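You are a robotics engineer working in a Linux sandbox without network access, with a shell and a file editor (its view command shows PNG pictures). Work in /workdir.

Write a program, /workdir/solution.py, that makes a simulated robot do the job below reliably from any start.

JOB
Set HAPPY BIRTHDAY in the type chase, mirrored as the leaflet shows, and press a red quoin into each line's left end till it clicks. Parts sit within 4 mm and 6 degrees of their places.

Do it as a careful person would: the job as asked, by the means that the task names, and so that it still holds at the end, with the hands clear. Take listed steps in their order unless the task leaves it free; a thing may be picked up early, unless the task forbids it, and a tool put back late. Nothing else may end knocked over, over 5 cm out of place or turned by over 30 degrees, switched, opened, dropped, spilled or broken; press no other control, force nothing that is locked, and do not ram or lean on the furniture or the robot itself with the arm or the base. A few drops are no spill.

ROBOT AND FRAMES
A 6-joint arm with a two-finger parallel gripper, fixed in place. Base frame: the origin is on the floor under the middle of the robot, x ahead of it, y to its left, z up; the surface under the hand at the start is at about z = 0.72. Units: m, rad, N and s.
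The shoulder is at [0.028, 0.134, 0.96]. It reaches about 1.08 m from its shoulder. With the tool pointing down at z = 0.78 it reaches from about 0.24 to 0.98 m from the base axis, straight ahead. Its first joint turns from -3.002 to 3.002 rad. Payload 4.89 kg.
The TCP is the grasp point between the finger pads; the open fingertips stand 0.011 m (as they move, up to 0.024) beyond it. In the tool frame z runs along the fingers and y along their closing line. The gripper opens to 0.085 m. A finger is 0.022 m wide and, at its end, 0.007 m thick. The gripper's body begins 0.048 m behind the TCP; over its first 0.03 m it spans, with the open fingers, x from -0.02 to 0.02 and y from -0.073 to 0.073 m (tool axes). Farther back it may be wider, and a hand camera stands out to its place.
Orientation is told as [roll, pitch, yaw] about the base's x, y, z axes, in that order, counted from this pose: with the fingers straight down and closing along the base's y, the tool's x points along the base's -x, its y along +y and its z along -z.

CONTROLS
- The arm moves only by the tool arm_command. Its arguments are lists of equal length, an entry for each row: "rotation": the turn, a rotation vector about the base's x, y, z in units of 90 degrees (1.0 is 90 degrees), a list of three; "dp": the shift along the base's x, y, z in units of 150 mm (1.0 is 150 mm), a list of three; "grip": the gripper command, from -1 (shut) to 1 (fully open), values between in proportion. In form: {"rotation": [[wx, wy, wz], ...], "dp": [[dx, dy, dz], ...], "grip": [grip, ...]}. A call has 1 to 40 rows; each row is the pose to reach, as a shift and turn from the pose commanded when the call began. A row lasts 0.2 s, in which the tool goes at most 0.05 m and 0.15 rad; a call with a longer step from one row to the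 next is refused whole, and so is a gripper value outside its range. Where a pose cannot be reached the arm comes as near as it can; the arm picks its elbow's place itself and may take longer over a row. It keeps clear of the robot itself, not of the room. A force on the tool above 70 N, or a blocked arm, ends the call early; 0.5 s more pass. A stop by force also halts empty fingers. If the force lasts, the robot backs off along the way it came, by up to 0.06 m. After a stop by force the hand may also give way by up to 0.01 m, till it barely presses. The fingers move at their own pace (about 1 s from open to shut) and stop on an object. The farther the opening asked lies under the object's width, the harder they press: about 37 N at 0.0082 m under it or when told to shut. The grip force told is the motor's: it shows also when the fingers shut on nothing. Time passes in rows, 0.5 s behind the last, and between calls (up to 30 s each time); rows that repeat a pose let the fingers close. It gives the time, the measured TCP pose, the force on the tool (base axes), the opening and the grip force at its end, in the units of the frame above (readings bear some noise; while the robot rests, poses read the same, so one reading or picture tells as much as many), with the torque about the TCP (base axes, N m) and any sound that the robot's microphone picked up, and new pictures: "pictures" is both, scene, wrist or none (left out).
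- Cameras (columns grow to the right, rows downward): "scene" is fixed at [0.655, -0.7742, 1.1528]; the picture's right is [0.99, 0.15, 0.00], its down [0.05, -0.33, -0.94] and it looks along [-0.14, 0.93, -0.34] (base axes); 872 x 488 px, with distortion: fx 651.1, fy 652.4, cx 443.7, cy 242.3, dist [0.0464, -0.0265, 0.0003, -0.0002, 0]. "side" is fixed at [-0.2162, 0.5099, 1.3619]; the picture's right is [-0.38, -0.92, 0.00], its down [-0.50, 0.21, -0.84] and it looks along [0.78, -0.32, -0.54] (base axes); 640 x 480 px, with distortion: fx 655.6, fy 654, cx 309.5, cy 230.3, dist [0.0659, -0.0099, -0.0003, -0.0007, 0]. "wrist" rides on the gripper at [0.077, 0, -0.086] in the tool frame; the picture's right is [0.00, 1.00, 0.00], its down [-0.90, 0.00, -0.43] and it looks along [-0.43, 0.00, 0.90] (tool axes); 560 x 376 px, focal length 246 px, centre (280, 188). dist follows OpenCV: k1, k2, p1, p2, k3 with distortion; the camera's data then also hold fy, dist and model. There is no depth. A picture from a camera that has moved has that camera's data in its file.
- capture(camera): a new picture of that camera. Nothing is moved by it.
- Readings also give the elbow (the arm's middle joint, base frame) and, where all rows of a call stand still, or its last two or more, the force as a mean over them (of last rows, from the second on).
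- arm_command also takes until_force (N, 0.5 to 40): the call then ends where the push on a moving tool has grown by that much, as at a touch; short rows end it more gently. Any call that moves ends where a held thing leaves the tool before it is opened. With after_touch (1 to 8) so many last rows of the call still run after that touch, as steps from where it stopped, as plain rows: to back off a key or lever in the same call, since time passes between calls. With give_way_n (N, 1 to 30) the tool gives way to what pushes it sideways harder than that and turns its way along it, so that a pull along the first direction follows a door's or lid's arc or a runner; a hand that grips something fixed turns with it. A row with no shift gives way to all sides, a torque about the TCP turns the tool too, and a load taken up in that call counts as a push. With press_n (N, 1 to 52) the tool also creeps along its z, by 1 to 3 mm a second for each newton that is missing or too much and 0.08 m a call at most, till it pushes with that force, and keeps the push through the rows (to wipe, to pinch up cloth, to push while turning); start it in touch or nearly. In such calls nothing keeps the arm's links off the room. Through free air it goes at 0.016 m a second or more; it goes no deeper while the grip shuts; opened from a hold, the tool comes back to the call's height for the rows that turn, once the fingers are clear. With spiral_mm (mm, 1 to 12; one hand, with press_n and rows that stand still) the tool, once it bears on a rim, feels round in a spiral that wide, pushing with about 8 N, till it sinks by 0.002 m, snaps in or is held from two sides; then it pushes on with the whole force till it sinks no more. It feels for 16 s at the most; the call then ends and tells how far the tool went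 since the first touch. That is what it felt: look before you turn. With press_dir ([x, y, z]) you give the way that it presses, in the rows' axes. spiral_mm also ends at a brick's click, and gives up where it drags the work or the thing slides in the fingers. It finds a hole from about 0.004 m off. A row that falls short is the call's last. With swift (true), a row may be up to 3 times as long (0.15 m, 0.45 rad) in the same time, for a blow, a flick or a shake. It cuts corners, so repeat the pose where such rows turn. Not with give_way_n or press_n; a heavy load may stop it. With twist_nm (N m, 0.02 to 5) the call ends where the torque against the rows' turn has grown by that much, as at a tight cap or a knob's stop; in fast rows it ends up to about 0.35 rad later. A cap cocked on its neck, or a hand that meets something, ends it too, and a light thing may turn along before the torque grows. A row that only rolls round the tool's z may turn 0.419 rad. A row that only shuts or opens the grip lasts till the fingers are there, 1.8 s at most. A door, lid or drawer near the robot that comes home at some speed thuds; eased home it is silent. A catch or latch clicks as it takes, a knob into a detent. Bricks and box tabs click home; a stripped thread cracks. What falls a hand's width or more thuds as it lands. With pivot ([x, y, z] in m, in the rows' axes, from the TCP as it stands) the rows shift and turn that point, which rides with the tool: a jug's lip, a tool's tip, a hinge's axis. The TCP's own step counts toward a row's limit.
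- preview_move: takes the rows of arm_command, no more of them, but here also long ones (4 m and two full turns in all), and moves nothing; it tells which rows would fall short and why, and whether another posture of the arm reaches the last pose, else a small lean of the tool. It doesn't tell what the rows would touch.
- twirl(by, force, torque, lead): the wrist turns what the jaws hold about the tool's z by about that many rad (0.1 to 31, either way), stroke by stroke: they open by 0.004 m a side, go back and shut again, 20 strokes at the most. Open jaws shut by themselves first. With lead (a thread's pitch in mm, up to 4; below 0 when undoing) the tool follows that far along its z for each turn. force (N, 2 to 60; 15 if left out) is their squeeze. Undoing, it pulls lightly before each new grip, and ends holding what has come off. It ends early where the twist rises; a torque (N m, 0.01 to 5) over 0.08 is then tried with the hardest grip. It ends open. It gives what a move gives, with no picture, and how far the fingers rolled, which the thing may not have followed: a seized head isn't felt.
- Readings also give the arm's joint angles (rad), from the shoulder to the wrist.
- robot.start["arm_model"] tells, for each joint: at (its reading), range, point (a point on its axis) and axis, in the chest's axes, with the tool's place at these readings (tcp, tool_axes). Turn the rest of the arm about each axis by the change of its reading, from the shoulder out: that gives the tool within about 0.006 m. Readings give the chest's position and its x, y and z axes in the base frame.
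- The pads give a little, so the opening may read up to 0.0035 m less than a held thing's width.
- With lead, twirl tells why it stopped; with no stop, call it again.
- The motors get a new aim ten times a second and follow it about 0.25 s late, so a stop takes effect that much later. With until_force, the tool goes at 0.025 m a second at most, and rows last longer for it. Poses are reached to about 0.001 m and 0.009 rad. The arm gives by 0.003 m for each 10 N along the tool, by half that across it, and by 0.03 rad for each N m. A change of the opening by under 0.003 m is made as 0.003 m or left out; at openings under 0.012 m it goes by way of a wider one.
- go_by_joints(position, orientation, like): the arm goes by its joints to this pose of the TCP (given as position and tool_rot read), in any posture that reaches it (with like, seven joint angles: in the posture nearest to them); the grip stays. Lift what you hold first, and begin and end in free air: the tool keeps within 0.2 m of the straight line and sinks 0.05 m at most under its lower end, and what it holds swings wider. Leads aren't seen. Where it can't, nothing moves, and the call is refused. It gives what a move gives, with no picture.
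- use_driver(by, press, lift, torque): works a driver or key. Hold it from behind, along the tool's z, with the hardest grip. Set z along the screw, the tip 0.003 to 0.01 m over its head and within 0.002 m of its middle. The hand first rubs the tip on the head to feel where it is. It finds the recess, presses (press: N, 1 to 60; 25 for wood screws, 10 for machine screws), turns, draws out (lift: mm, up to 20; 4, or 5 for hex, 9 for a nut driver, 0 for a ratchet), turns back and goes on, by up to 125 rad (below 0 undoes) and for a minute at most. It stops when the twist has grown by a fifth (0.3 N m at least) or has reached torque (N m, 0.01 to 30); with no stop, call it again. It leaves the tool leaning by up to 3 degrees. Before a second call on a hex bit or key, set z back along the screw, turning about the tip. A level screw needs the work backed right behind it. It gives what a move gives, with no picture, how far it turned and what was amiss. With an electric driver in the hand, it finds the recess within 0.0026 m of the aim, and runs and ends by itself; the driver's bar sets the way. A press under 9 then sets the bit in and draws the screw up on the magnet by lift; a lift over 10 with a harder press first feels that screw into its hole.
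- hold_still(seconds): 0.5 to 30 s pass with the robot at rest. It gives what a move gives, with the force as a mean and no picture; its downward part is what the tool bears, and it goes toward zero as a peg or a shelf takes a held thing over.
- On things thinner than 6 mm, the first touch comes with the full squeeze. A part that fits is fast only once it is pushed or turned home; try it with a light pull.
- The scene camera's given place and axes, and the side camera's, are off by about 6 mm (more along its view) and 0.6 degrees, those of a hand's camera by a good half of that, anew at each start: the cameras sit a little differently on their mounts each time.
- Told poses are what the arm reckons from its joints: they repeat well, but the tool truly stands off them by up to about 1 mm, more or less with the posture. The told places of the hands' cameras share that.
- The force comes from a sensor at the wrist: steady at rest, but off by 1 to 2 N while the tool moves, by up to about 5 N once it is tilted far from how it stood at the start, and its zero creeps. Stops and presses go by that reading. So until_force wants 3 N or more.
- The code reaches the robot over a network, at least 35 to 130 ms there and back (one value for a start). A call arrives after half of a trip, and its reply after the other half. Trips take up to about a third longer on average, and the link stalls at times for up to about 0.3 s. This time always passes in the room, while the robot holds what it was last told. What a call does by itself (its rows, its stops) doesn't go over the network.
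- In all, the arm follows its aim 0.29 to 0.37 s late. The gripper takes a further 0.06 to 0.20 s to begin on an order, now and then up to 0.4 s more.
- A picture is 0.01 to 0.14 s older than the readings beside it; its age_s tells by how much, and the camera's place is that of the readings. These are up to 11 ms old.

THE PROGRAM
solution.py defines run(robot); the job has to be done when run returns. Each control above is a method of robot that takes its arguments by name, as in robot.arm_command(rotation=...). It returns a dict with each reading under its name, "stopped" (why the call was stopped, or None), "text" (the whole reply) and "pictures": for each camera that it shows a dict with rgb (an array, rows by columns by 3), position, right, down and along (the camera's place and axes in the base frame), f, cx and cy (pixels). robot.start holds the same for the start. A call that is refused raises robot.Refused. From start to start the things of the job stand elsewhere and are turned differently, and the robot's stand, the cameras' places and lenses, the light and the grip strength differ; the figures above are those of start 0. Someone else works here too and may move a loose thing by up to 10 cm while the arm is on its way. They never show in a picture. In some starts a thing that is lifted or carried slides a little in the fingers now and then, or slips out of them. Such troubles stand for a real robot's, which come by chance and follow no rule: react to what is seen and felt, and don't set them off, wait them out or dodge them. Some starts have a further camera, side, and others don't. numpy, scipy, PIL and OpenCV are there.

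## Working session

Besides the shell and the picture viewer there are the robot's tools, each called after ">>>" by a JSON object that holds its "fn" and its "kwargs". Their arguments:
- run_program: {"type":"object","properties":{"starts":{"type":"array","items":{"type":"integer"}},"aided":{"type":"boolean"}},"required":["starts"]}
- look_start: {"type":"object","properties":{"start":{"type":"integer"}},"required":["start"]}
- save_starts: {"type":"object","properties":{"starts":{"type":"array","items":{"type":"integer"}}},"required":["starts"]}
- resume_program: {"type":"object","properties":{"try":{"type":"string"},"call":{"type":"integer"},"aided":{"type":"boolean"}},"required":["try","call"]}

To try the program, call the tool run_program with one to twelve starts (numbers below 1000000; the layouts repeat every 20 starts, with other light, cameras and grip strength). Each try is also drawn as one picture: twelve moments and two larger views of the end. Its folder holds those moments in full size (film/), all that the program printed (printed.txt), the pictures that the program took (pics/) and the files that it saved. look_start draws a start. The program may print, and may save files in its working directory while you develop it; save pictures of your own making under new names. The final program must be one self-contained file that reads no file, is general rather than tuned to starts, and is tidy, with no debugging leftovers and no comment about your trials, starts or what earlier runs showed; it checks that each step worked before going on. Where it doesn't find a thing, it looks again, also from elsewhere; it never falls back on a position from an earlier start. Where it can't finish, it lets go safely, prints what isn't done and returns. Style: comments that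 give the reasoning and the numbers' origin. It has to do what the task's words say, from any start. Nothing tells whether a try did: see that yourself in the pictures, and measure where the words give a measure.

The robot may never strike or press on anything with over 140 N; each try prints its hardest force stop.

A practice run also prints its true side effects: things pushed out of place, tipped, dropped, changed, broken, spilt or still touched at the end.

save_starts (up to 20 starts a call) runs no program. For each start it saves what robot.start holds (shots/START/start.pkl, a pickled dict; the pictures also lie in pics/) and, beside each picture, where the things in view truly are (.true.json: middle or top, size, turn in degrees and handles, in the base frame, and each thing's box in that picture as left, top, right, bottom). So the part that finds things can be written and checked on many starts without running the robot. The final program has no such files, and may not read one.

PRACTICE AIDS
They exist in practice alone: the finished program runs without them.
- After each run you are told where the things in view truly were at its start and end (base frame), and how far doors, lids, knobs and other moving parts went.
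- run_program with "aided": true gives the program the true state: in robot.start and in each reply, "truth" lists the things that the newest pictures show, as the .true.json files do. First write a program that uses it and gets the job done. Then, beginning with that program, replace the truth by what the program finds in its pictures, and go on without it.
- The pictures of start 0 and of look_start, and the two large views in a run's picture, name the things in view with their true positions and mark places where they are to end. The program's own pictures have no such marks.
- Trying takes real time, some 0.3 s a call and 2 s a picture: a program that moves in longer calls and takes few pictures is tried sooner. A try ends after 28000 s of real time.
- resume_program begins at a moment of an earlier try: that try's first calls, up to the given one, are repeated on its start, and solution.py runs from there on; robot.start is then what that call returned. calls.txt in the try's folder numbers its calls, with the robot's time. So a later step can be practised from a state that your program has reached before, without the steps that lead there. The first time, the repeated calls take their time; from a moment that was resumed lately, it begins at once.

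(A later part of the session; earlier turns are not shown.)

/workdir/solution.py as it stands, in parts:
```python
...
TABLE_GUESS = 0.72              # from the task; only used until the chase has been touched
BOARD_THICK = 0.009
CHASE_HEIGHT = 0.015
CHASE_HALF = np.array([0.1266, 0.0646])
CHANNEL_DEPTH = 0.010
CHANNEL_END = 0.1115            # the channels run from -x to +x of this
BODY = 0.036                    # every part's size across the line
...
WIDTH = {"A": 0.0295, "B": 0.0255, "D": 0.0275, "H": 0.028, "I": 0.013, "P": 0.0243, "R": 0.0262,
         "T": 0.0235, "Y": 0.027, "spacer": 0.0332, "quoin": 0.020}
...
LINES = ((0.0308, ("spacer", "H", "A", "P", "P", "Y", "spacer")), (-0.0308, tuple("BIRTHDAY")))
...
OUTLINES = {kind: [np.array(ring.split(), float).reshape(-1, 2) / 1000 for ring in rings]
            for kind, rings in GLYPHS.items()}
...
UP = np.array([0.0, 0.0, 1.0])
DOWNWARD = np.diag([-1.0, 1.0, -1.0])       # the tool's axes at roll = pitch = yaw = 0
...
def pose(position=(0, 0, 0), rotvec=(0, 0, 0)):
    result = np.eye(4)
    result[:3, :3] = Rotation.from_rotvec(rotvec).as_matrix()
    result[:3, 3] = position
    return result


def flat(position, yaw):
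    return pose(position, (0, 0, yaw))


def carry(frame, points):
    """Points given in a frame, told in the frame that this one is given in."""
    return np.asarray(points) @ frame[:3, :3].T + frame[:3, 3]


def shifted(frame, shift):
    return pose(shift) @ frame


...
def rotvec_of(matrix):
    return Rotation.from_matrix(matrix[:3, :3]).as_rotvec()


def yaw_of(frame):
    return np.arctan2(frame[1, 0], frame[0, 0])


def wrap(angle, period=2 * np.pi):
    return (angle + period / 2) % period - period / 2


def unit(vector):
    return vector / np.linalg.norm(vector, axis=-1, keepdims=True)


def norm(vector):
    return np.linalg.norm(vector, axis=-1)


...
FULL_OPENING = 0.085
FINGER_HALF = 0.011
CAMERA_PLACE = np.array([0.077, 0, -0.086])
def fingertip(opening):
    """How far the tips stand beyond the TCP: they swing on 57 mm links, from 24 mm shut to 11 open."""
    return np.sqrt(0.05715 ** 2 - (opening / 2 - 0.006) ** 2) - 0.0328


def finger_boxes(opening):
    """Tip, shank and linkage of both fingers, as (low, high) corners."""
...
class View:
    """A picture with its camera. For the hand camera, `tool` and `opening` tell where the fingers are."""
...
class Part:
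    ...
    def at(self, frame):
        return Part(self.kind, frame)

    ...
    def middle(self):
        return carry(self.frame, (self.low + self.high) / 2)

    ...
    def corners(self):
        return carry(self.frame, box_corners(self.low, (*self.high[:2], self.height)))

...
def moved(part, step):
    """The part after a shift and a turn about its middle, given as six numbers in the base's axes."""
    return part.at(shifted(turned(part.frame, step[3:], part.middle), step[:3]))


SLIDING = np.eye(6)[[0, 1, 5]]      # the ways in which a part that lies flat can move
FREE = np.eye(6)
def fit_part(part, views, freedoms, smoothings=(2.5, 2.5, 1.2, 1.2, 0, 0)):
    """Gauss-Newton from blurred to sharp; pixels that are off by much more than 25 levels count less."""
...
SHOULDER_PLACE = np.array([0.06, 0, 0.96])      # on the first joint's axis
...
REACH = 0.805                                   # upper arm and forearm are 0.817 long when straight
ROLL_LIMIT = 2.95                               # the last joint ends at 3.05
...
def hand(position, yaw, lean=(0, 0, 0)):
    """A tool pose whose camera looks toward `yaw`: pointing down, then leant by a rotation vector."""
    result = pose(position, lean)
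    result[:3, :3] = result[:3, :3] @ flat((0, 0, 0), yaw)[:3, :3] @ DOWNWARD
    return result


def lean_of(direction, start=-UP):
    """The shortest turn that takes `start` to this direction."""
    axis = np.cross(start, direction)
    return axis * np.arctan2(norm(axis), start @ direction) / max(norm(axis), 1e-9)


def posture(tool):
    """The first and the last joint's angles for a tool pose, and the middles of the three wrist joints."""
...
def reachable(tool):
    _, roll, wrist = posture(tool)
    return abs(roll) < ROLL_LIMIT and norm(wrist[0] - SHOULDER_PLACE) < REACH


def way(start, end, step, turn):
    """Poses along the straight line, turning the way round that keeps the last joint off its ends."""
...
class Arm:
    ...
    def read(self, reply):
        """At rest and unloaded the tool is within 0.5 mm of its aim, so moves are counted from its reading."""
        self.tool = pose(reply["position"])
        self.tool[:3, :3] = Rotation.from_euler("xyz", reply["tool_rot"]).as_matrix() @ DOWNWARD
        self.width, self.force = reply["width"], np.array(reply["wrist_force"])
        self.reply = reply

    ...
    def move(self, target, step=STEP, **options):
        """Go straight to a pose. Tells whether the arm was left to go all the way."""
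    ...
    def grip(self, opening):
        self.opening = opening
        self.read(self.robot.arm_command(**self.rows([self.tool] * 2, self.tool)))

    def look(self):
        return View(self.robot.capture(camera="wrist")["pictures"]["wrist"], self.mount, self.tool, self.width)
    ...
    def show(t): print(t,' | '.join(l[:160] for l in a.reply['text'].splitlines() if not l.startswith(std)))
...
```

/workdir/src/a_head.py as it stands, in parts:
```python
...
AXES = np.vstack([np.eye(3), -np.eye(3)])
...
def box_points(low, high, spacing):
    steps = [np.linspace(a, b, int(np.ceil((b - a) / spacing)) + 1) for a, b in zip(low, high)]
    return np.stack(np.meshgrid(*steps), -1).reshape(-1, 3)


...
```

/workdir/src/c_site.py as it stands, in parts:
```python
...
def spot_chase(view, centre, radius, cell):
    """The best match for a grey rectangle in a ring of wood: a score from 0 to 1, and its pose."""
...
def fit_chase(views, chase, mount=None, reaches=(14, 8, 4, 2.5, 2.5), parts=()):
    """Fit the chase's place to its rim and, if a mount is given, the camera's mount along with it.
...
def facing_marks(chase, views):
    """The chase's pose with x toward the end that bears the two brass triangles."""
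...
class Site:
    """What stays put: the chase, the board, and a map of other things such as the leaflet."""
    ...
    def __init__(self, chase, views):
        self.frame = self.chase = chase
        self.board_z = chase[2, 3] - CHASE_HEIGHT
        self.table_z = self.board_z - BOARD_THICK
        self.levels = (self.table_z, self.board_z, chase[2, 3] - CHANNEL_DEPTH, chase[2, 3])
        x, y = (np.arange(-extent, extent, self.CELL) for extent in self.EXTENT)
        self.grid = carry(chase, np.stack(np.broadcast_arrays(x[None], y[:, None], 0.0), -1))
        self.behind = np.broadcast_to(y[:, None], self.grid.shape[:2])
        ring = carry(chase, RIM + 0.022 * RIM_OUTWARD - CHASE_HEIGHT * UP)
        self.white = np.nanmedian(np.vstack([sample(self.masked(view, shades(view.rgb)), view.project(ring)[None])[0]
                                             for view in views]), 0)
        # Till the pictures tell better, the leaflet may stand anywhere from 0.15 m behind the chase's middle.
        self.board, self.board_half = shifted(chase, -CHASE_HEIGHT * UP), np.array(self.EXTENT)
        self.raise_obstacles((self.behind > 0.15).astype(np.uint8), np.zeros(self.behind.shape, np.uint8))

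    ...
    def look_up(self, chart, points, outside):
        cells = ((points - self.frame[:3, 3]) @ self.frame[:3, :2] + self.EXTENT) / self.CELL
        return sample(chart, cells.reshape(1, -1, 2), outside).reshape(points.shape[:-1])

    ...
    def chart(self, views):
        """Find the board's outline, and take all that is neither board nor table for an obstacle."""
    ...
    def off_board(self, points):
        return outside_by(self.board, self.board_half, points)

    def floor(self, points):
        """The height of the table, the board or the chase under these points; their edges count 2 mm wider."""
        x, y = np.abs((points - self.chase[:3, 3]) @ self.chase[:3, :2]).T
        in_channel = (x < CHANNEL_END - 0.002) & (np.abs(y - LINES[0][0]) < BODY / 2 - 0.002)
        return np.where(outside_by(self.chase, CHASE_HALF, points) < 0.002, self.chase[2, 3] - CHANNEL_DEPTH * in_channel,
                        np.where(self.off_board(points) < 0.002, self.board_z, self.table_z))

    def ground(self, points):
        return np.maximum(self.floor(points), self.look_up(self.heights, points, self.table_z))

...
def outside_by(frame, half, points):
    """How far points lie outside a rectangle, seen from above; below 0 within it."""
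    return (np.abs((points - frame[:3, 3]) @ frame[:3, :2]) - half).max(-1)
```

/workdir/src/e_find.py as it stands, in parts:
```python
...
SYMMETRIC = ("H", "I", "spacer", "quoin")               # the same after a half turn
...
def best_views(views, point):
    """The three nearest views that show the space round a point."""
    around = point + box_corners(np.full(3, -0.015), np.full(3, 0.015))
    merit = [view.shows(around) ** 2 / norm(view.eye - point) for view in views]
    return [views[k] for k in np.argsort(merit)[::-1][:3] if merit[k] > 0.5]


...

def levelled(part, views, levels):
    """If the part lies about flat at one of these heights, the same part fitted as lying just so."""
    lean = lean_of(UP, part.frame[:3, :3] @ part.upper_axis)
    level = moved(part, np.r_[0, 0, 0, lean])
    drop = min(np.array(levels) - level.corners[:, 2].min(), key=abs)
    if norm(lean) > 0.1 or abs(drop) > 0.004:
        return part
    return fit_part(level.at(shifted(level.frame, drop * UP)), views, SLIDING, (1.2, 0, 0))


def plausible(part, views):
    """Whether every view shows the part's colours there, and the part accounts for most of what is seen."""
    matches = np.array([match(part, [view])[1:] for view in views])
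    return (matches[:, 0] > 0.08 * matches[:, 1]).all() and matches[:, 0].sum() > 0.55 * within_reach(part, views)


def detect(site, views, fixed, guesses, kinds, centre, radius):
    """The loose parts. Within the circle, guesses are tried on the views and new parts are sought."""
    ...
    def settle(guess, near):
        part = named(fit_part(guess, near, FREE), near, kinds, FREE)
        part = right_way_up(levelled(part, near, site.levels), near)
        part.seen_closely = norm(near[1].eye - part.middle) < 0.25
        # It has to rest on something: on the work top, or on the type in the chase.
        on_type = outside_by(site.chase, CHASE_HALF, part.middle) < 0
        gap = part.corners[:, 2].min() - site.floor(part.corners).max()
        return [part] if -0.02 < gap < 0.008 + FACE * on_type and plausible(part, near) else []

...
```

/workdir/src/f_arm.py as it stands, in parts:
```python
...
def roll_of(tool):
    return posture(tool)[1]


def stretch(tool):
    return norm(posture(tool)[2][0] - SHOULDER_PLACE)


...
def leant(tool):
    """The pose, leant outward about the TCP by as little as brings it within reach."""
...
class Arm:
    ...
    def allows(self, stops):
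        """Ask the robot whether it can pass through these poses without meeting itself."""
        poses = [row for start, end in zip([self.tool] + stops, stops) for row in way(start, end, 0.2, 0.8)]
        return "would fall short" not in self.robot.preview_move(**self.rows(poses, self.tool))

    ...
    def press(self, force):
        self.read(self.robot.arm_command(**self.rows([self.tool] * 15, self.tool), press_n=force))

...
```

```bash
cd /workdir && python - <<'E'
s=open('src/e_find.py').read()
a=s.index('def levelled'); b=s.index('def plausible')
s=s[:a]+'''def levelled(part, views, site):
    """If the part lies about flat, the same part fitted as lying just so. Only an edge can tilt it a little."""
    lean = lean_of(UP, part.frame[:3, :3] @ part.upper_axis)
    level = moved(part, np.r_[0, 0, 0, lean])
    floors = site.floor(level.corners)
    drop = min(floors - level.corners[:, 2].min(), key=abs)
    if norm(lean) > (0.1 if np.ptp(floors) else 0.2) or abs(drop) > 0.005:
        return part
    return fit_part(level.at(shifted(level.frame, drop * UP)), views, SLIDING, (1.2, 0, 0))


'''+s[b:]
s=s.replace("levelled(part, near, site.levels)","levelled(part, near, site)")
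open('src/e_find.py','w').write(s)
s=open('src/c_site.py').read()
s=s.replace('''        self.levels = (self.table_z, self.board_z, chase[2, 3] - CHANNEL_DEPTH, chase[2, 3])
''','')
s=s.replace('''        x, y = np.abs((points - self.chase[:3, 3]) @ self.chase[:3, :2]).T
        in_channel = (x < CHANNEL_END - 0.002) & (np.abs(y - LINES[0][0]) < BODY / 2 - 0.002)''','''        x, y = np.abs((points - self.chase[:3, 3]) @ self.chase[:3, :2]).T
        in_channel = (x < CHANNEL_END - 0.002) & (np.abs(y - LINES[0][0]) < BODY / 2 - 0.002)''')
s=s.replace('''    def ground(self, points):''','''    def ground(self, points):''')
open('src/c_site.py','w').write(s)
s=open('src/e_find.py').read()
s=s.replace("    floors = site.floor(level.corners)\n","    floors = site.floor(level.middle + 0.75 * (level.corners - level.middle))\n")
open('src/e_find.py','w').write(s)
E
cat > src/g_hold.py <<'E'
# ------------------------------------------------------------------------------------------------
# Ways to hold a part, and room for the hand
# ------------------------------------------------------------------------------------------------
SET_DEPTH = CHANNEL_DEPTH + 0.002       # fingertips this far over a part's base clear the chase's top
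# The body is as the task gives it; the base, the camera and the joints' housings were read off pictures.
HAND_BODY = np.vstack([box_points((-0.022, -0.075, -0.078), (0.022, 0.075, -0.046), 0.012),
                       box_points((-0.042, -0.042, -0.22), (0.042, 0.042, -0.078), 0.021),
                       box_points((0.04, -0.022, -0.125), (0.102, 0.022, -0.074), 0.015)])
HOUSING = 0.07 * unit(box_points((-1, -1, -1), (1, 1, 0.1), 0.7))


@functools.lru_cache(maxsize=None)
def hand_points(*openings):
    """Points that fill the hand at these openings, in the tool frame."""
    return np.vstack([HAND_BODY] + [box_points(low, high, 0.005 if high[2] > 0 else 0.01)
                                    for opening in openings for low, high in finger_boxes(opening)])


def has_room(tool, points, site, parts, margin):
    """Whether points that ride with the tool, and the wrist, keep this far from the site and the parts."""
    points = np.vstack([carry(tool, points)] + [middle + HOUSING for middle in posture(tool)[2]])
    if (points[:, 2] < site.ground(points) + margin).any():
        return False
    low = points[points[:, 2] < site.board_z + 0.07]
    for part in parts:
        local = (low - part.frame[:3, 3]) @ part.frame[:3, :3]
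        if ((local > part.low - margin) & (local < np.append(part.high[:2], part.height) + margin)).all(1).any():
            return False
    return True


class Hold:
    """A grip on a part: the tool's pose in the part's frame, from the fingertips' middle and two directions."""

    def __init__(self, part, tips, backward, closing):
        self.span = float(np.abs(closing) @ (np.append(part.high[:2], part.height) - part.low))
        self.tool = np.eye(4)
        self.tool[:3] = np.array([np.cross(backward, closing), closing, -backward,
                                  tips + fingertip(self.span) * backward]).T


def setting_holds(part):
    """Square from above and across the line. The fingers keep 1.5 mm short of the right-hand neighbour."""
    tips = np.array([min(0, part.width / 2 - FINGER_HALF - 0.0015), 0, SET_DEPTH])
    return [Hold(part, tips, UP, closing) for closing in AXES[[1, 4]]]


def moving_holds(part):
    """Grips that move a part as it lies, the plainest first: upright and central, then leant or to one side."""
    up, centre, half = part.upper_axis, (part.low + part.high) / 2, (part.high - part.low) / 2
    height = 2 * half @ np.abs(up)
    for lean, offset, depth in itertools.product((0, 0.15, -0.15, 0.3, -0.3), (0, 0.005, -0.005, 0.009, -0.009),
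                                                 (height / 2 - 0.002, height - 0.007)):
        yield [Hold(part, centre + (depth - height / 2) * up + offset * np.cross(closing, up),
                    np.cos(lean) * up + np.sin(lean) * np.cross(closing, up), closing)
               for closing in AXES if abs(closing @ up) < 0.5]


def turning_holds(part, goal):
    """Slanted grips for a quarter turn that brings `goal` up. The tips clear the top by 3 mm both times."""
    up, centre, half = part.upper_axis, (part.low + part.high) / 2, (part.high - part.low) / 2
    for slant in np.radians((45, 58, 32)):
        tips = (centre + up * (FINGER_HALF * np.cos(slant) + 0.003 - half @ np.abs(up))
                + goal * (FINGER_HALF * np.sin(slant) + 0.003 - half @ np.abs(goal)))
        yield [Hold(part, tips, np.cos(slant) * goal + np.sin(slant) * up, side * np.cross(up, goal)) for side in (1, -1)]


def backed(tool):
    """Where the last, straight stretch toward a grip begins: with the tips just over the part."""
    return tool @ pose((0, 0, -0.024))


E
cat > src/h_job.py <<'E'
# ------------------------------------------------------------------------------------------------
# The job
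# ------------------------------------------------------------------------------------------------
class Upset(Exception):
    """A step went otherwise than planned. The part is looked for again and the step repeated."""


class Unfinished(Exception):
    """The job can't be carried on."""


class Compositor:
    CARRY = 0.045       # what travels keeps this far over the board: a block on its end is 36 mm high
    GAP = 0.003         # a part goes down this far from its neighbour and is then slid up to it

    def __init__(self, robot):
        self.arm, self.start, self.site = Arm(robot), robot.start, None
        self.loose = []                             # parts, in the base frame
        self.lines = [[] for _ in LINES]            # set parts, in the chase's frame
        self.locked = []                            # likewise the quoins that have clicked
        self.held = None                            # the part in the fingers, and the hold on it
        self.surveys = 0

    @property
    def fixed(self):
        return [part.at(self.site.chase @ part.frame) for part in itertools.chain(self.locked, *self.lines)]

    @property
    def missing(self):
        """The kinds that are still to be set, each as often as it is needed."""
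        return ([kind for (_, kinds), line in zip(LINES, self.lines) for kind in kinds[len(line):]]
                + ["quoin"] * (len(LINES) - len(self.locked)))

    # ---- moving about --------------------------------------------------------------------------

    def go(self, target, **options):
        arrived = self.arm.move(target, **options)
        self.check_hold()
        if not arrived:
            raise Upset(f"the arm stopped short ({self.arm.stopped})")

    def feel(self, shift, step=0.002, force=4):
        touched = self.arm.feel(shift, step, force)
        self.check_hold()
        return touched

    def check_hold(self):
        if self.held and not self.arm.holding:
            self.held = None
            raise Upset("the part slipped out of the fingers")

    def bulk(self):
        """The hand with what it holds, in the tool frame."""
        points = hand_points(round(self.arm.opening, 3), round(self.arm.width, 3))
        if self.held:
            part, hold = self.held
            inside = box_points(part.low, (*part.high[:2], part.height), 0.008)
            points = np.vstack([points, carry(np.linalg.inv(hold.tool), inside)])
        return points

    def route(self, target):
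        """Up, across and down, on the lowest level that is clear; None if there is none."""
        bulk, parts = self.bulk(), self.loose + self.fixed
        for extra in (0, 0.03, 0.08, 0.16):
            level = self.site.board_z + self.CARRY + extra
            stops = [leant(shifted(tool, max(0, level - carry(tool, bulk)[:, 2].min()) * UP))
                     for tool in (self.arm.tool, target)]
            if (all(has_room(tool, bulk, self.site, parts, 0.004) for tool in way(*stops, 0.02, 0.2))
                    and self.arm.allows(stops + [target])):
                return stops + [target]
        return None

    def follow(self, stops):
        for stop in stops:
            if norm(stop[:3, 3] - self.arm.tool[:3, 3]) > 0.002 or np.abs(stop - self.arm.tool).max() > 0.02:
                self.go(stop)

    def travel(self, target):
        stops = self.route(target)
        if stops is None:       # from high over the chase the way to most places is free
            self.go(leant(shifted(self.arm.tool, max(0, self.site.board_z + 0.15 - self.arm.tool[2, 3]) * UP)))
            self.go(self.overview())
            stops = self.route(target)
        if stops is None:
            raise Upset("no clear way was found")
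        self.follow(stops)

    def overview(self):
        return hand(carry(self.site.chase, (0, -0.04, 0.22)), yaw_of(self.site.chase) + np.pi / 2)

    # ---- looking -------------------------------------------------------------------------------

    def first_sight(self):
        """A rough pose of the chase and the hand camera's picture of it, from 0.25 m above."""
        top = TABLE_GUESS + BOARD_THICK + CHASE_HEIGHT
        sights = [spot_chase(View(picture), (0.4, 0.3, top), 0.8, 0.006) for picture in self.start["pictures"].values()]
        # The chase scores over 0.6 and other things under 0.35. Failing that, the hand camera sweeps round.
        places = [chase[:3, 3] for score, chase in sorted(sights, key=lambda sight: -sight[0]) if score > 0.4]
        places += [carry(flat((0, 0, top), bearing), (0.6, 0, 0)) for bearing in (0.6, 1.1, 0.1, -0.5, -1.1)]
        self.go(shifted(self.arm.tool, max(0, top + 0.27 - self.arm.tool[2, 3]) * UP))
        for place in places:
            bearing = np.arctan2(place[1], place[0])
            self.go(hand(carry(flat(place, bearing), (-0.06, 0, 0.27)), bearing))
            view = self.arm.look()
            score, chase = spot_chase(view, place, 0.36, 0.004)
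            chase, _, support = fit_chase([view], chase)
            if score > 0.4 and support > 15:
                return chase if chase[:2, 1] @ chase[:2, 3] > 0 else chase @ flat((0, 0, 0), np.pi), view
        raise Unfinished("the chase wasn't found")

    def find_chase(self):
        """Touch the chase's middle bar for its height, then calibrate the hand camera on its rim."""
        chase, view = self.first_sight()
        self.arm.opening = 0
        self.go(hand(carry(chase, (0, 0, fingertip(0) + 0.04)), yaw_of(chase)))
        chase = fit_chase([self.arm.look()], chase)[0]
        self.go(hand(carry(chase, (0, 0, fingertip(0) + 0.025)), yaw_of(chase)))
        if not self.feel(-0.05 * UP):
            raise Unfinished("the chase wasn't felt")
        chase[2, 3] = self.arm.tool[2, 3] - fingertip(0)
        self.go(shifted(self.arm.tool, 0.04 * UP))
        self.arm.opening = FULL_OPENING
        views = [view]
        # Turning about the tool shows the camera's sideways error, pitching that along its view.
        for yaw, pitch in ((0, 0.4), (0, 0), (0.7, 0), (np.pi - 0.7, 0), (np.pi, 0), (np.pi, 0.4)):
            heading = flat(chase[:3, 3], yaw_of(chase) + yaw)
            self.go(hand(carry(heading, (-0.075 * pitch, 0, 0.106 - 0.1 * pitch)), yaw_of(heading), pitch * heading[:3, 1]))
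            views.append(self.arm.look())
        chase, self.arm.mount, support = fit_chase(views, chase, self.arm.mount)
        if support < 30:        # of 84 points, some 55 are in view and fit
            raise Unfinished("the chase's rim wasn't made out")
        self.site = Site(facing_marks(chase, views), views)

    def track_chase(self, view, parts):
        """The arm's small errors change with its posture, so the chase is fitted anew in each close picture."""
        chase, _, support = fit_chase([view], self.site.chase, None, (6, 3, 2.5), parts + self.fixed + self.loose)
        if support < 10:
            self.travel(self.overview())
            view = self.arm.look()
            rough = spot_chase(view, self.site.chase[:3, 3], 0.3, 0.003)[1]
            yaw = yaw_of(self.site.chase) + wrap(yaw_of(rough) - yaw_of(self.site.chase), np.pi)
            self.site.chase = fit_chase([view], flat(rough[:3, 3], yaw))[0]
            raise Upset("the chase wasn't where it was expected")
        self.site.chase = chase

    def look_at(self, place, height, yaws, sides):
        """Pictures of a place from beside it by these shares of the camera's height, at the first yaw that works."""
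        def vantage(yaw, side):     # the place lies 15 degrees ahead of the camera's foot, clear of the fingers
            camera = height - CAMERA_PLACE[2]
            heading = yaw - side
            return leant(hand(carry(flat(place, heading), (CAMERA_PLACE[0] - 0.27 * camera, side * camera, height)), heading))

        views = []
        for side in sorted(sides, key=lambda side: norm((vantage(yaws[0], side) - self.arm.tool)[:3, 3])):
            for yaw in yaws:
                target = vantage(yaw, side)
                stops = self.route(target) if reachable(target) else None
                if stops:
                    self.follow(stops)
                    views.append(self.arm.look())
                    break
        return views

    def survey(self):
        """Picture the work top, row by row, and find all loose parts. Each survey is wider than the last."""
        if self.surveys == 4:
            raise Unfinished("a part wasn't found")
        wider, self.surveys = 1 + 0.12 * self.surveys, self.surveys + 1
        views, columns = [], np.array([0.33, 0.11, -0.11, -0.33]) * wider
        for row, y in enumerate((0.08, -0.06 * wider, -0.2 * wider)):
            for x in columns[::(-1) ** row]:
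                views += self.look_at(carry(self.site.chase, (x, y, 0)), 0.19 * wider,
                                      yaw_of(self.site.chase) + np.pi / 2 + np.array([0, 1.2, -1.2, np.pi]), [0])
        if self.surveys == 1:
            self.site.chart(views)
        self.loose = detect(self.site, views, self.fixed, self.loose, sorted(set(self.missing)), self.site.chase[:3, 3], 0.7)

    def inspect(self, place, yaw, wide=False):
        """Bring up to date what is known of the parts round a place. Wide, it takes in 0.16 m."""
        now = posture(self.arm.tool)
        yaws = sorted(yaw + np.arange(8) * np.pi / 4,
                      key=lambda other: 2 * abs(np.sin(other - yaw)) + abs(roll_of(hand(place, other)) - now[1]))
        views = self.look_at(place, 0.21 if wide else 0.085, yaws, (-0.22, 0.22))
        if wide:
            views += self.look_at(place, 0.21, yaws[::-1], (-0.22, 0.22))
        self.loose = detect(self.site, views, self.fixed, self.loose, sorted(set(self.missing)), place, 0.16 if wide else 0.07)

    def likeliest(self, kind):
        """The loose part to look at next for this kind: one that seems to be it, else one that may be."""
        def surplus(part):
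            return sum(other.kind == part.kind and other.upright for other in self.loose) > self.missing.count(part.kind)

        def rank(part):
            return (not (part.kind == kind and part.upright), part.upright and not surplus(part),
                    not self.setting_options(part), norm(part.middle - self.site.chase[:3, 3]))

        return min((part for part in self.loose if part.kind == kind
                    or part.letter and kind in OUTLINES and not (part.upright and part.seen_closely)), key=rank, default=None)

    def close_look(self, kind):
        """A part that has just been seen from close by, and that is of this kind or hides its face."""
        for _ in range(20):
            guess = self.likeliest(kind)
            if guess is None:
                self.survey()
                continue
            part = self.look_again(guess)
            if part and (part.kind == kind or not part.upright):
                return part
        raise Unfinished("a part wasn't made out")

    def look_again(self, guess):
        """The part as close pictures show it now, or None if it has been moved."""
        self.inspect(guess.middle, yaw_of(guess.frame))
        self.loose = [part for part in self.loose if part is not guess]
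        part = min(self.loose, key=lambda part: norm(part.middle - guess.middle), default=None)
        if part and part.seen_closely and norm(part.middle - guess.middle) < 0.02:
            return part
        print(f"{guess.kind}: not where it was; looking round")
        self.inspect(guess.middle, yaw_of(guess.frame), wide=True)
        return None

    # ---- planning ------------------------------------------------------------------------------

    def opening_for(self, part, hold):
        """The widest opening at which the hand gets round the part with this hold, or None."""
        tool = part.frame @ hold.tool
        others = [other for other in self.loose + self.fixed if norm(other.middle - part.middle) > 0.005]
        if reachable(tool) and stretch(shifted(backed(tool), 0.03 * UP)) < REACH:
            for slack in (0.018, 0.009):
                points = hand_points(round(hold.span, 3), round(hold.span + slack, 3))
                if all(has_room(stop, points, self.site, others, 0.0015) for stop in (tool, backed(tool))):
                    return hold.span + slack
        return None

    def setting_options(self, part):
        """Holds that take the part straight to the chase, those with the least turning of the wrist first."""
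        if not part.upright or part.tilt > 0.6:
            return []
        turns = (0, np.pi) if part.kind in SYMMETRIC else (0,)
        options = [(part.at(part.frame @ flat((0, 0, 0), turn)), hold) for turn in turns for hold in setting_holds(part)]
        rolls = [(roll_of(self.arm.tool), roll_of(posed.frame @ hold.tool), roll_of(self.site.chase @ hold.tool))
                 for posed, hold in options]
        return [options[k] for k in np.argsort(np.abs(np.diff(rolls)).sum(1))
                if abs(rolls[k][2]) < ROLL_LIMIT - 0.3 and self.opening_for(*options[k])]

    def free_spots(self, near):
        """Level places with room round them, well within reach, the nearest first."""
        site = self.site
        spots = site.grid[::7, ::7].reshape(-1, 3).copy()
        spots[:, 2] = site.floor(spots)
        room = np.min([norm((spots - part.middle)[:, :2]) - 0.02 for part in self.loose]
                      + [outside_by(site.chase, CHASE_HALF, spots), 1.6 * np.abs(site.off_board(spots)),
                         site.look_up(cv2.distanceTransform(1 - site.foreign, cv2.DIST_L2, 5), spots, 0) * site.CELL - 0.03], 0)
        radius = norm((spots - SHOULDER_PLACE)[:, :2])
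        cost = norm(spots - near) + norm(spots - site.chase[:3, 3]) + 10 * np.maximum(0.06 - room, 0)
        return [spots[k] for k in np.argsort(cost) if room[k] > 0.04 and 0.42 < radius[k] < 0.8]

    def resting_pose(self, part, hold, goal):
        """Where the held part can be put down with its direction `goal` up, turning it little; or None."""
        level = moved(part, np.r_[0, 0, 0, lean_of(UP, part.frame[:3, :3] @ goal)])
        points = hand_points(round(hold.span, 3), round(hold.span + 0.018, 3))
        for spot, turn in itertools.product(self.free_spots(part.middle)[:60:6], (0, 0.8, -0.8, 1.6, -1.6, 2.4, -2.4, np.pi)):
            rest = moved(level, np.r_[spot - (*level.middle[:2], level.corners[:, 2].min()), 0, 0, turn])
            tool = rest.frame @ hold.tool
            if (reachable(tool) and stretch(shifted(tool, 0.06 * UP)) < REACH and np.abs(posture(tool)[2][1][2] - tool[2, 3]) > 0.1
                    and has_room(tool, points, self.site, [other for other in self.loose if other is not part] + self.fixed, 0.0015)):
                return rest
        return None

    # ---- handling ------------------------------------------------------------------------------

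    def pick(self, part, hold):
        """Take the part up. Tells False, with nothing moved, if the arm has no way there."""
        tool, self.arm.opening = part.frame @ hold.tool, self.opening_for(part, hold)
        stops = self.route(backed(tool))
        if not stops or not self.arm.allows(stops + [tool]):
            return False
        self.follow(stops)
        if abs(self.arm.width - self.arm.opening) > 0.003:
            self.arm.grip(self.arm.opening)
        if self.feel(tool[:3, 3] - self.arm.tool[:3, 3], 0.004, 6) and norm(tool[:3, 3] - self.arm.tool[:3, 3]) > 0.002:
            raise Upset("the fingers met something on the way down")
        self.arm.grip(max(hold.span - 0.012, 0))
        # The pads give, so the opening may read up to 3.5 mm under the width.
        if not -0.0045 < self.arm.width - hold.span < 0.003:
            raise Upset(f"the fingers shut to {self.arm.width * 1000:.0f} mm instead of {hold.span * 1000:.0f}")
        self.loose = [other for other in self.loose if norm(other.middle - part.middle) > 0.005]
        self.held = (part, hold)
        if self.feel(0.012 * UP, 0.004, 12):
            self.held = None
            raise Upset("the part doesn't come up")
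        return True

    def release(self, slack):
        self.held = None
        self.arm.grip(min(self.arm.width + slack, FULL_OPENING))
        self.go(leant(shifted(self.arm.tool, 0.04 * UP)))

    def put_down(self, rest):
        """Lower the held part onto a free spot by feel, as it may have slid in the fingers."""
        part, hold = self.held
        self.travel(shifted(rest.frame @ hold.tool, 0.018 * UP))
        if not self.feel(-0.026 * UP):
            raise Upset("the work top wasn't felt under the part")
        self.release(0.018)
        self.loose.append(rest)

    def rearrange(self, part):
        """Bring a part nearer to being settable: stand it up, or else move it to a roomy spot."""
        up = part.upper_axis
        goals = [] if part.upright else [UP] if abs(up[2]) < 0.5 else AXES[[0, 3]]
        plans = [(holds, goal) for goal in goals for holds in turning_holds(part, goal)]
        for holds, goal in itertools.chain(plans, ((holds, up) for holds in moving_holds(part))):
            for hold in sorted(holds, key=lambda hold: abs(roll_of(part.frame @ hold.tool) - roll_of(self.arm.tool))):
                rest = self.opening_for(part, hold) and self.resting_pose(part, hold, goal)
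                if rest and self.pick(part, hold):
                    self.put_down(rest)
                    return True
        return False

    def make_room(self, part):
        """Move one of the neighbours that leave the fingers no room."""
        for other in sorted(self.loose, key=lambda other: norm(other.middle - part.middle))[1:4]:
            if norm(other.middle - part.middle) < 0.08:
                other = self.look_again(other)
                if other is None or self.rearrange(other):
                    return
        raise Upset("the fingers have no room round the part")

    def fetch(self, kind):
        """Get a part of this kind into the fingers, held for setting."""
        for _ in range(8):
            part = self.close_look(kind)
            if any(self.pick(*option) for option in self.setting_options(part)):
                return
            print(f"{part.kind}: moving it to get a grip for setting")
            if not self.rearrange(part):
                self.make_room(part)
        raise Unfinished("a part couldn't be got into a grip for setting")

    def seat(self, x, y, play):
        """Lower the held part into a channel at (x, y) till it stands on the floor; x may be off by `play`."""
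        part, hold = self.held
        slot = flat((x, y, -CHANNEL_DEPTH), 0)
        self.travel(shifted(self.site.chase @ slot @ hold.tool, 0.032 * UP))
        view = self.arm.look()
        # The pads square and centre the part, so it can only have slid or turned between them.
        planned = part.at(self.arm.tool @ np.linalg.inv(hold.tool))
        axes = self.arm.tool[:3, :3]
        seen = fit_part(planned, [view], np.array([np.r_[axes[:, 0], 0, 0, 0], np.r_[0, 0, 0, axes[:, 1]]]))
        slide = (seen.middle - planned.middle) @ self.site.chase[:3, 0]
        if abs(slide) > play or seen.tilt > 0.08:
            raise Upset("the part has slid in the fingers")
        self.track_chase(view, [seen])
        # The channel is 1 mm wider than the part and has 0.5 mm chamfers; a miss ends on its edge.
        for aside in (0, 0.0008, -0.0008, 0.0016, -0.0016):
            tool = self.site.chase @ shifted(slot, (-slide, aside, 0)) @ hold.tool
            for height, step in ((CHANNEL_DEPTH + 0.003, 0.004), (-0.004, 0.002)):
                touched = self.feel(tool[:3, 3] + height * UP - self.arm.tool[:3, 3], step)
                if touched:
                    break
            if touched and self.arm.tool[2, 3] - tool[2, 3] < 0.004:
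                self.go(shifted(self.arm.tool, 0.0007 * UP))
                return
            self.go(shifted(self.arm.tool, 0.004 * UP))
        raise Upset("the part doesn't go into the channel")

    def slide(self, distance):
        """Slide the seated part along its channel till it bears on what is there, some 3 mm farther at most."""
        along = np.sign(distance) * self.site.chase[:3, 0]
        contact = self.arm.tool[:3, 3] @ along + abs(distance)
        for force in (3, 6):        # rubbing on the channel's wall may pass for the lighter touch
            self.feel((contact + 0.003 - self.arm.tool[:3, 3] @ along) * along, 0.0006, force)
            if contact - self.arm.tool[:3, 3] @ along < 0.001:
                return

    def leave(self, x, y):
        """Let go of the seated part and see that it lies at (x, y). Gives it in the chase's frame."""
        part = self.held[0]
        self.release(0.009)
        view = self.arm.look()
        part = fit_part(part.at(self.site.chase @ flat((x, y, -CHANNEL_DEPTH), 0)), [view], SLIDING)
        self.track_chase(view, [part])
        placed = part.at(np.linalg.inv(self.site.chase) @ part.frame)
        if norm(placed.frame[:2, 3] - (x, y)) > 0.0025 or abs(yaw_of(placed.frame)) > 0.06:
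            self.loose.append(part)
            raise Upset("the part doesn't lie in its place")
        return placed

    def line_end(self, index):
        """The x at which what is set of a line ends on the left."""
        line = self.lines[index]
        return line[-1].frame[0, 3] - line[-1].width / 2 if line else CHANNEL_END

    def set_type(self, index, kind):
        x, y = self.line_end(index) - WIDTH[kind] / 2, LINES[index][0]
        self.fetch(kind)
        self.seat(x - self.GAP, y, 0.002)
        self.slide(self.GAP)
        self.lines[index].append(self.leave(x, y))

    def set_quoin(self, index):
        """Seat a quoin in the middle of the gap, slide it to the end wall and press it till it clicks."""
        x, y = -CHANNEL_END + WIDTH["quoin"] / 2, LINES[index][0]
        play = (self.line_end(index) + CHANNEL_END - WIDTH["quoin"]) / 2
        self.fetch("quoin")
        self.seat(x + play, y, 0.0015)
        self.slide(-play)
        quoin = self.leave(x, y)
        # Shut fingertips on its top push harder than a grip's friction would. It clicks at 20 to 30 N.
        self.arm.grip(0)
        self.go(hand(carry(self.site.chase @ quoin.frame, (0, 0, quoin.height + fingertip(0) + 0.005)),
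                     yaw_of(self.arm.tool[:3, :3] @ DOWNWARD)))
        self.arm.heard = ""
        self.feel(-0.028 * UP, 0.001, 36)
        if not self.arm.heard:
            self.arm.press(50)
        clicked = bool(self.arm.heard)
        self.go(shifted(self.arm.tool, 0.05 * UP))
        if not clicked:
            self.loose.append(quoin.at(self.site.chase @ quoin.frame))
            raise Upset("the quoin didn't click")
        self.locked.append(quoin)

    def recover(self):
        """Empty the hand without dropping anything, then see how things lie round it."""
        place = np.append(self.arm.tool[:2, 3], self.site.board_z + 0.01)
        if self.held:
            part, hold = self.held
            part = part.at(self.arm.tool @ np.linalg.inv(hold.tool))
            rest = self.resting_pose(part, hold, part.upper_axis)
            if rest is None:
                raise Unfinished("there is no free spot for the part")
            self.put_down(rest)
        else:
            if self.arm.holding:
                self.arm.grip(min(self.arm.width + 0.009, FULL_OPENING))
            self.go(leant(shifted(self.arm.tool, max(0, self.site.board_z + 0.085 - self.arm.tool[2, 3]) * UP)))
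            self.inspect(place, yaw_of(self.site.chase) + np.pi / 2, wide=True)

    def persist(self, name, step, *arguments):
        """Repeat a step till it works."""
        upset = False
        for _ in range(10):
            try:
                if upset:
                    self.recover()
                return step(*arguments)
            except Upset as trouble:
                print(f"{name}: {trouble}")
                upset = True
        raise Unfinished(f"{name} didn't succeed")

    def proofread(self):
        """Look the chase over from two sides and name what isn't as the leaflet shows it."""
        views = [view for x in (0.06, -0.06) for view in self.look_at(
            carry(self.site.chase, (x, 0, 0)), 0.1, [yaw_of(self.site.chase) + np.pi / 2], (-0.22, 0.22))]
        faults = []
        for part in self.fixed:
            seen = fit_part(part, best_views(views, part.middle), FREE)
            if norm(seen.middle - part.middle) > 0.004 or norm(rotvec_of(np.linalg.inv(part.frame) @ seen.frame)) > 0.15:
                faults.append(part.kind)
        return faults

    def work(self):
        self.find_chase()
        self.persist("the survey", self.survey)
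        for index, (_, kinds) in enumerate(LINES):
            for kind in kinds:
                self.persist(kind, self.set_type, index, kind)
        for index in range(len(LINES)):
            self.persist("quoin", self.set_quoin, index)
        faults = self.proofread()
        if faults:
            raise Unfinished(f"out of place in the last look: {', '.join(faults)}")

    def withdraw(self):
        """Lower what is still held till it rests, let go and raise the hand."""
        arm = self.arm
        if self.held and arm.holding:
            arm.feel((self.site.table_z - arm.tool[2, 3]) * UP, 0.003)
            arm.grip(min(arm.width + 0.012, FULL_OPENING))
        arm.move(leant(shifted(arm.tool, max(0, TABLE_GUESS + 0.2 - arm.tool[2, 3]) * UP)))


def run(robot):
    job = Compositor(robot)
    try:
        job.work()
        print("HAPPY BIRTHDAY is set and both quoins have clicked.")
    except (Unfinished, Upset, robot.Refused) as trouble:
        print(f"Not done: {trouble}. Still to be set: {', '.join(job.missing) or 'nothing'}.")
    job.withdraw()
E
cat > w/dev.py <<'E'


import pickle, time, traceback, sys
_run = run
class _Rec:
    def __init__(s, robot):
        s.r = robot; s.start = robot.start; s.Refused = robot.Refused; s.log = []; s.n = 0; s.clock = 0
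        s.log.append(('start', {}, s.slim(robot.start)))
    def slim(s, r):
        r = dict(r); r.pop('truth', None)
        r['pictures'] = {k: {a: b for a, b in p.items() if a != 'rgb'} for k, p in r.get('pictures', {}).items()}
        return r
    def __getattr__(s, name):
        def f(**k):
            r = getattr(s.r, name)(**k); s.n += 1; s.clock = r.get('clock', s.clock); s.log.append((name, k, s.slim(r))); return r
        return f
def run(robot):
    rec = _Rec(robot); t = time.time(); c = time.process_time(); lines = []
    def dbg(*a): lines.append('%d %.0fs ' % (rec.n, rec.clock) + ' '.join(str(x) for x in a))
    def pr(*a): dbg('PRINT', *a); sys.stdout.write(lines[-1][:150] + '\n')
    globals()['print'] = pr
    def mm(x): return np.round(np.asarray(x) * 1000, 1).tolist()
    def desc(p): return None if p is None else '%s%s yaw%.0f tilt%.0f%s' % (p.kind, np.round(p.middle * 1000).astype(int).tolist(), np.degrees(yaw_of(p.frame)), np.degrees(p.tilt), '*' * bool(p.seen_closely))
    def hook(cls, name, show):
        f = getattr(cls, name)
        def g(s, *a, **k):
            r = f(s, *a, **k); dbg(name, show(s, a, r)); return r
        setattr(cls, name, g)
    C = Compositor
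    hook(C, 'find_chase', lambda s, a, r: (mm(s.site.chase[:3, 3]), round(yaw_of(s.site.chase), 3), mm(s.arm.mount)))
    hook(C, 'survey', lambda s, a, r: (len(s.loose), [desc(p) for p in s.loose]))
    hook(C, 'look_again', lambda s, a, r: (desc(a[0]), desc(r)))
    hook(C, 'inspect', lambda s, a, r: (len(s.loose), len(s.missing)))
    hook(C, 'pick', lambda s, a, r: (r, desc(a[0]), mm(a[1].tool[:3, 3]), mm(s.arm.width)))
    hook(C, 'put_down', lambda s, a, r: desc(a[0]))
    rel = lambda s: mm(carry(np.linalg.inv(s.site.chase), (s.arm.tool @ np.linalg.inv(s.held[1].tool))[:3, 3]))
    hook(C, 'seat', lambda s, a, r: (mm(a[:2]), rel(s)))
    hook(C, 'slide', lambda s, a, r: rel(s))
    hook(C, 'leave', lambda s, a, r: (r.kind, mm(r.frame[:2, 3] - a), round(np.degrees(yaw_of(r.frame)), 1)))
    hook(C, 'set_quoin', lambda s, a, r: (s.arm.heard, mm(s.line_end(a[0]))))
    hook(C, 'track_chase', lambda s, a, r: (mm(s.site.chase[:2, 3]), round(np.degrees(yaw_of(s.site.chase)), 2), mm(carry(np.linalg.inv(s.held[0].at(s.arm.tool @ np.linalg.inv(s.held[1].tool)).frame), a[1][0].middle)[0]) if s.held else '', round(np.degrees(a[1][0].tilt), 1)))
    try: _run(rec)
    except Exception:
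        dbg(traceback.format_exc()); sys.stdout.write(traceback.format_exc()[-600:])
    dbg('real %.0f cpu %.0f' % (time.time() - t, time.process_time() - c))
    open('dbg.txt', 'w').write('\n'.join(lines) + '\n'); pickle.dump(rec.log, open('log.pkl', 'wb'))
E
cat src/*.py w/dev.py > solution.py; python -c "import solution"; wc -l solution.py
```

```text
1552 solution.py
```

>>> {"fn": "run_program", "kwargs": {"starts": [202,203]}}

```text
start 202: the program ran to its end; ended at 2058 s after 977 calls; force stops 0; side effects: none; picture: runs/009_start202/film.png
truly, at the start (base frame, m): spacing block middle [0.081, 0.63, 0.738], turned 0.0 degrees; letter h block middle [0.583, 0.63, 0.741], turned 0.0 degrees; letter a block middle [0.15, 0.609, 0.741], turned 74.0 degrees; letter p block middle [0.649, 0.63, 0.741], turned 0.0 degrees; letter p block middle [-0.026, 0.69, 0.741], turned -170.0 degrees; letter y block middle [0.51, 0.577, 0.741], turned -6.0 degrees; spacing block middle [0.168, 0.733, 0.738], turned -76.0 degrees; letter b block middle [0.525, 0.453, 0.732], turned 177.0 degrees; letter i block middle [0.011, 0.416, 0.732], turned -15.0 degrees; letter r block middle [0.639, 0.413, 0.732], turned 158.0 degrees; letter t block middle [0.14, 0.655, 0.741], turned 98.0 degrees; letter h block middle [0.609, 0.515, 0.741], turned -155.0 degrees; letter d block middle [0.099, 0.759, 0.741], turned 142.0 degrees; letter a block middle [0.583, 0.715, 0.741], turned 0.0 degrees; letter y block middle [0.062, 0.41, 0.732], turned -35.0 degrees; spring quoin middle [0.458, 0.714, 0.739], turned -148.0 degrees
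truly, at the end (base frame, m): spacing block middle [0.081, 0.63, 0.738], turned 0.0 degrees; letter h block middle [0.396, 0.64, 0.746], turned 0.0 degrees; letter a block middle [0.15, 0.609, 0.741], turned 74.0 degrees; letter p block middle [0.34, 0.64, 0.746], turned 0.0 degrees; letter p block middle [-0.026, 0.69, 0.741], turned -170.0 degrees; letter y block middle [0.51, 0.57, 0.741], turned -7.0 degrees; spacing block middle [0.427, 0.641, 0.743], turned -180.0 degrees; letter b block middle [0.525, 0.453, 0.732], turned 177.0 degrees; letter i block middle [0.011, 0.416, 0.732], turned -15.0 degrees; letter r block middle [0.639, 0.413, 0.732], turned 158.0 degrees; letter t block middle [0.14, 0.655, 0.741], turned 98.0 degrees; letter h block middle [0.609, 0.515, 0.741], turned -155.0 degrees; letter d block middle [0.099, 0.759, 0.741], turned 142.0 degrees; letter a block middle [0.367, 0.641, 0.746], turned 0.0 degrees; letter y block middle [0.062, 0.41, 0.732], turned -35.0 degrees; spring quoin middle [0.458, 0.714, 0.739], turned -148.0 degrees
74 108s PRINT spacer: the part has slid in the fingers
99 137s PRINT spacer: the part has slid in the fingers
124 164s PRINT spacer: the part has slid in the fingers
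149 191s PRINT spacer: the part has slid in the fingers
262 325s PRINT H: moving it to get a grip for setting
268 346s PRINT Y: not where it was; looking round
293 411s PRINT H: moving it to get a grip for setting
299 428s PRINT T: not where it was; looking round
326 481s PRINT A: moving it to get a grip for setting
344 542s PRINT Y: not where it was; looking round
362 583s PRINT A: moving it to get a grip for setting
380 633s PRINT D: not where it was; looking round
411 680s PRINT A: moving it to get a grip for setting
429 735s PRINT P: the fingers have no room round the part
460 800s PRINT D: moving it to get a grip for setting
472 835s PRINT P: the fingers have no room round the part
499 902s PRINT D: not where it was; looking round
532 985s PRINT D: moving it to get a grip for setting
544 1022s PRINT Y: not where it was; looking round
571 1081s PRINT A: not where it was; looking round
593 1128s PRINT D: moving it to get a grip for setting
605 1164s PRINT D: not where it was; looking round
629 1234s PRINT H: not where it was; looking round
656 1298s PRINT D: not where it was; looking round
678 1349s PRINT H: moving it to get a grip for setting
690 1397s PRINT H: not where it was; looking round
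708 1445s PRINT D: not where it was; looking round
739 1487s PRINT H: moving it to get a grip for setting
745 1502s PRINT H: not where it was; looking round
771 1560s PRINT Y: not where it was; looking round
798 1615s PRINT H: moving it to get a grip for setting
810 1653s PRINT A: not where it was; looking round
837 1712s PRINT P: not where it was; looking round
864 1775s PRINT D: moving it to get a grip for setting
882 1823s PRINT D: not where it was; looking round
913 1891s PRINT A: moving it to get a grip for setting
919 1901s PRINT Y: not where it was; looking round
946 1972s PRINT A: moving it to get a grip for setting
960 2014s PRINT A: not where it was; looking round
976 2034s PRINT Not done: a part couldn't be got into a grip for setting. Still to be set: P, Y, spacer, B, I, R, T, H, D, A, Y, quoin, quoin.

start 203: the program ran to its end; ended at 338 s after 302 calls; force stops 0; side effects: none; picture: runs/009_start203/film.png
truly, at the start (base frame, m): spacing block middle [0.484, 0.424, 0.738], turned 129.0 degrees; letter h block middle [0.787, -0.037, 0.741], turned -45.0 degrees; letter a block middle [0.395, 0.179, 0.741], turned 116.0 degrees; letter p block middle [0.834, -0.084, 0.741], turned -45.0 degrees; letter p block middle [0.457, 0.381, 0.741], turned -129.0 degrees; letter y block middle [0.74, 0.009, 0.741], turned -45.0 degrees; spacing block middle [0.63, 0.255, 0.738], turned 17.0 degrees; letter b block middle [0.727, -0.097, 0.741], turned -45.0 degrees; letter i block middle [0.339, 0.216, 0.741], turned -93.0 degrees; letter r block middle [0.779, -0.165, 0.741], turned -45.0 degrees; letter t block middle [0.511, 0.278, 0.741], turned 13.0 degrees; letter h block middle [0.567, -0.117, 0.732], turned -19.0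 degrees; letter d block middle [0.33, 0.368, 0.741], turned -75.0 degrees; letter a block middle [0.847, 0.023, 0.741], turned -45.0 degrees; letter y block middle [0.281, 0.238, 0.732], turned -150.0 degrees; spring quoin middle [0.787, 0.128, 0.739], turned -91.0 degrees
truly, at the end (base frame, m): spacing block middle [0.484, 0.424, 0.738], turned 129.0 degrees; letter h block middle [0.787, -0.037, 0.741], turned -45.0 degrees; letter a block middle [0.395, 0.179, 0.741], turned 116.0 degrees; letter p block middle [0.834, -0.084, 0.741], turned -45.0 degrees; letter p block middle [0.457, 0.381, 0.741], turned -129.0 degrees; letter y block middle [0.74, 0.009, 0.741], turned -45.0 degrees; spacing block middle [0.682, 0.083, 0.743], turned -45.0 degrees; letter b block middle [0.727, -0.097, 0.741], turned -45.0 degrees; letter i block middle [0.339, 0.216, 0.741], turned -93.0 degrees; letter r block middle [0.779, -0.165, 0.741], turned -45.0 degrees; letter t block middle [0.511, 0.278, 0.741], turned 13.0 degrees; letter h block middle [0.567, -0.117, 0.732], turned -19.0 degrees; letter d block middle [0.33, 0.368, 0.741], turned -75.0 degrees; letter a block middle [0.847, 0.023, 0.741], turned -45.0 degrees; letter y block middle [0.281, 0.238, 0.732], turned -150.0 degrees; spring quoin middle [0.787, 0.128, 0.739], turned -91.0 degrees
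74 100s PRINT spacer: the part has slid in the fingers
99 125s PRINT spacer: the part has slid in the fingers
124 150s PRINT spacer: the part has slid in the fingers
149 177s PRINT spacer: the part has slid in the fingers
174 203s PRINT spacer: the part has slid in the fingers
199 229s PRINT spacer: the part has slid in the fingers
224 254s PRINT spacer: the part has slid in the fingers
249 280s PRINT spacer: the part has slid in the fingers
274 306s PRINT spacer: the part has slid in the fingers
299 332s PRINT spacer: the part has slid in the fingers
299 332s PRINT Not done: spacer didn't succeed. Still to be set: spacer, H, A, P, P, Y, spacer, B, I, R, T, H, D, A, Y, quoin, quoin.
```

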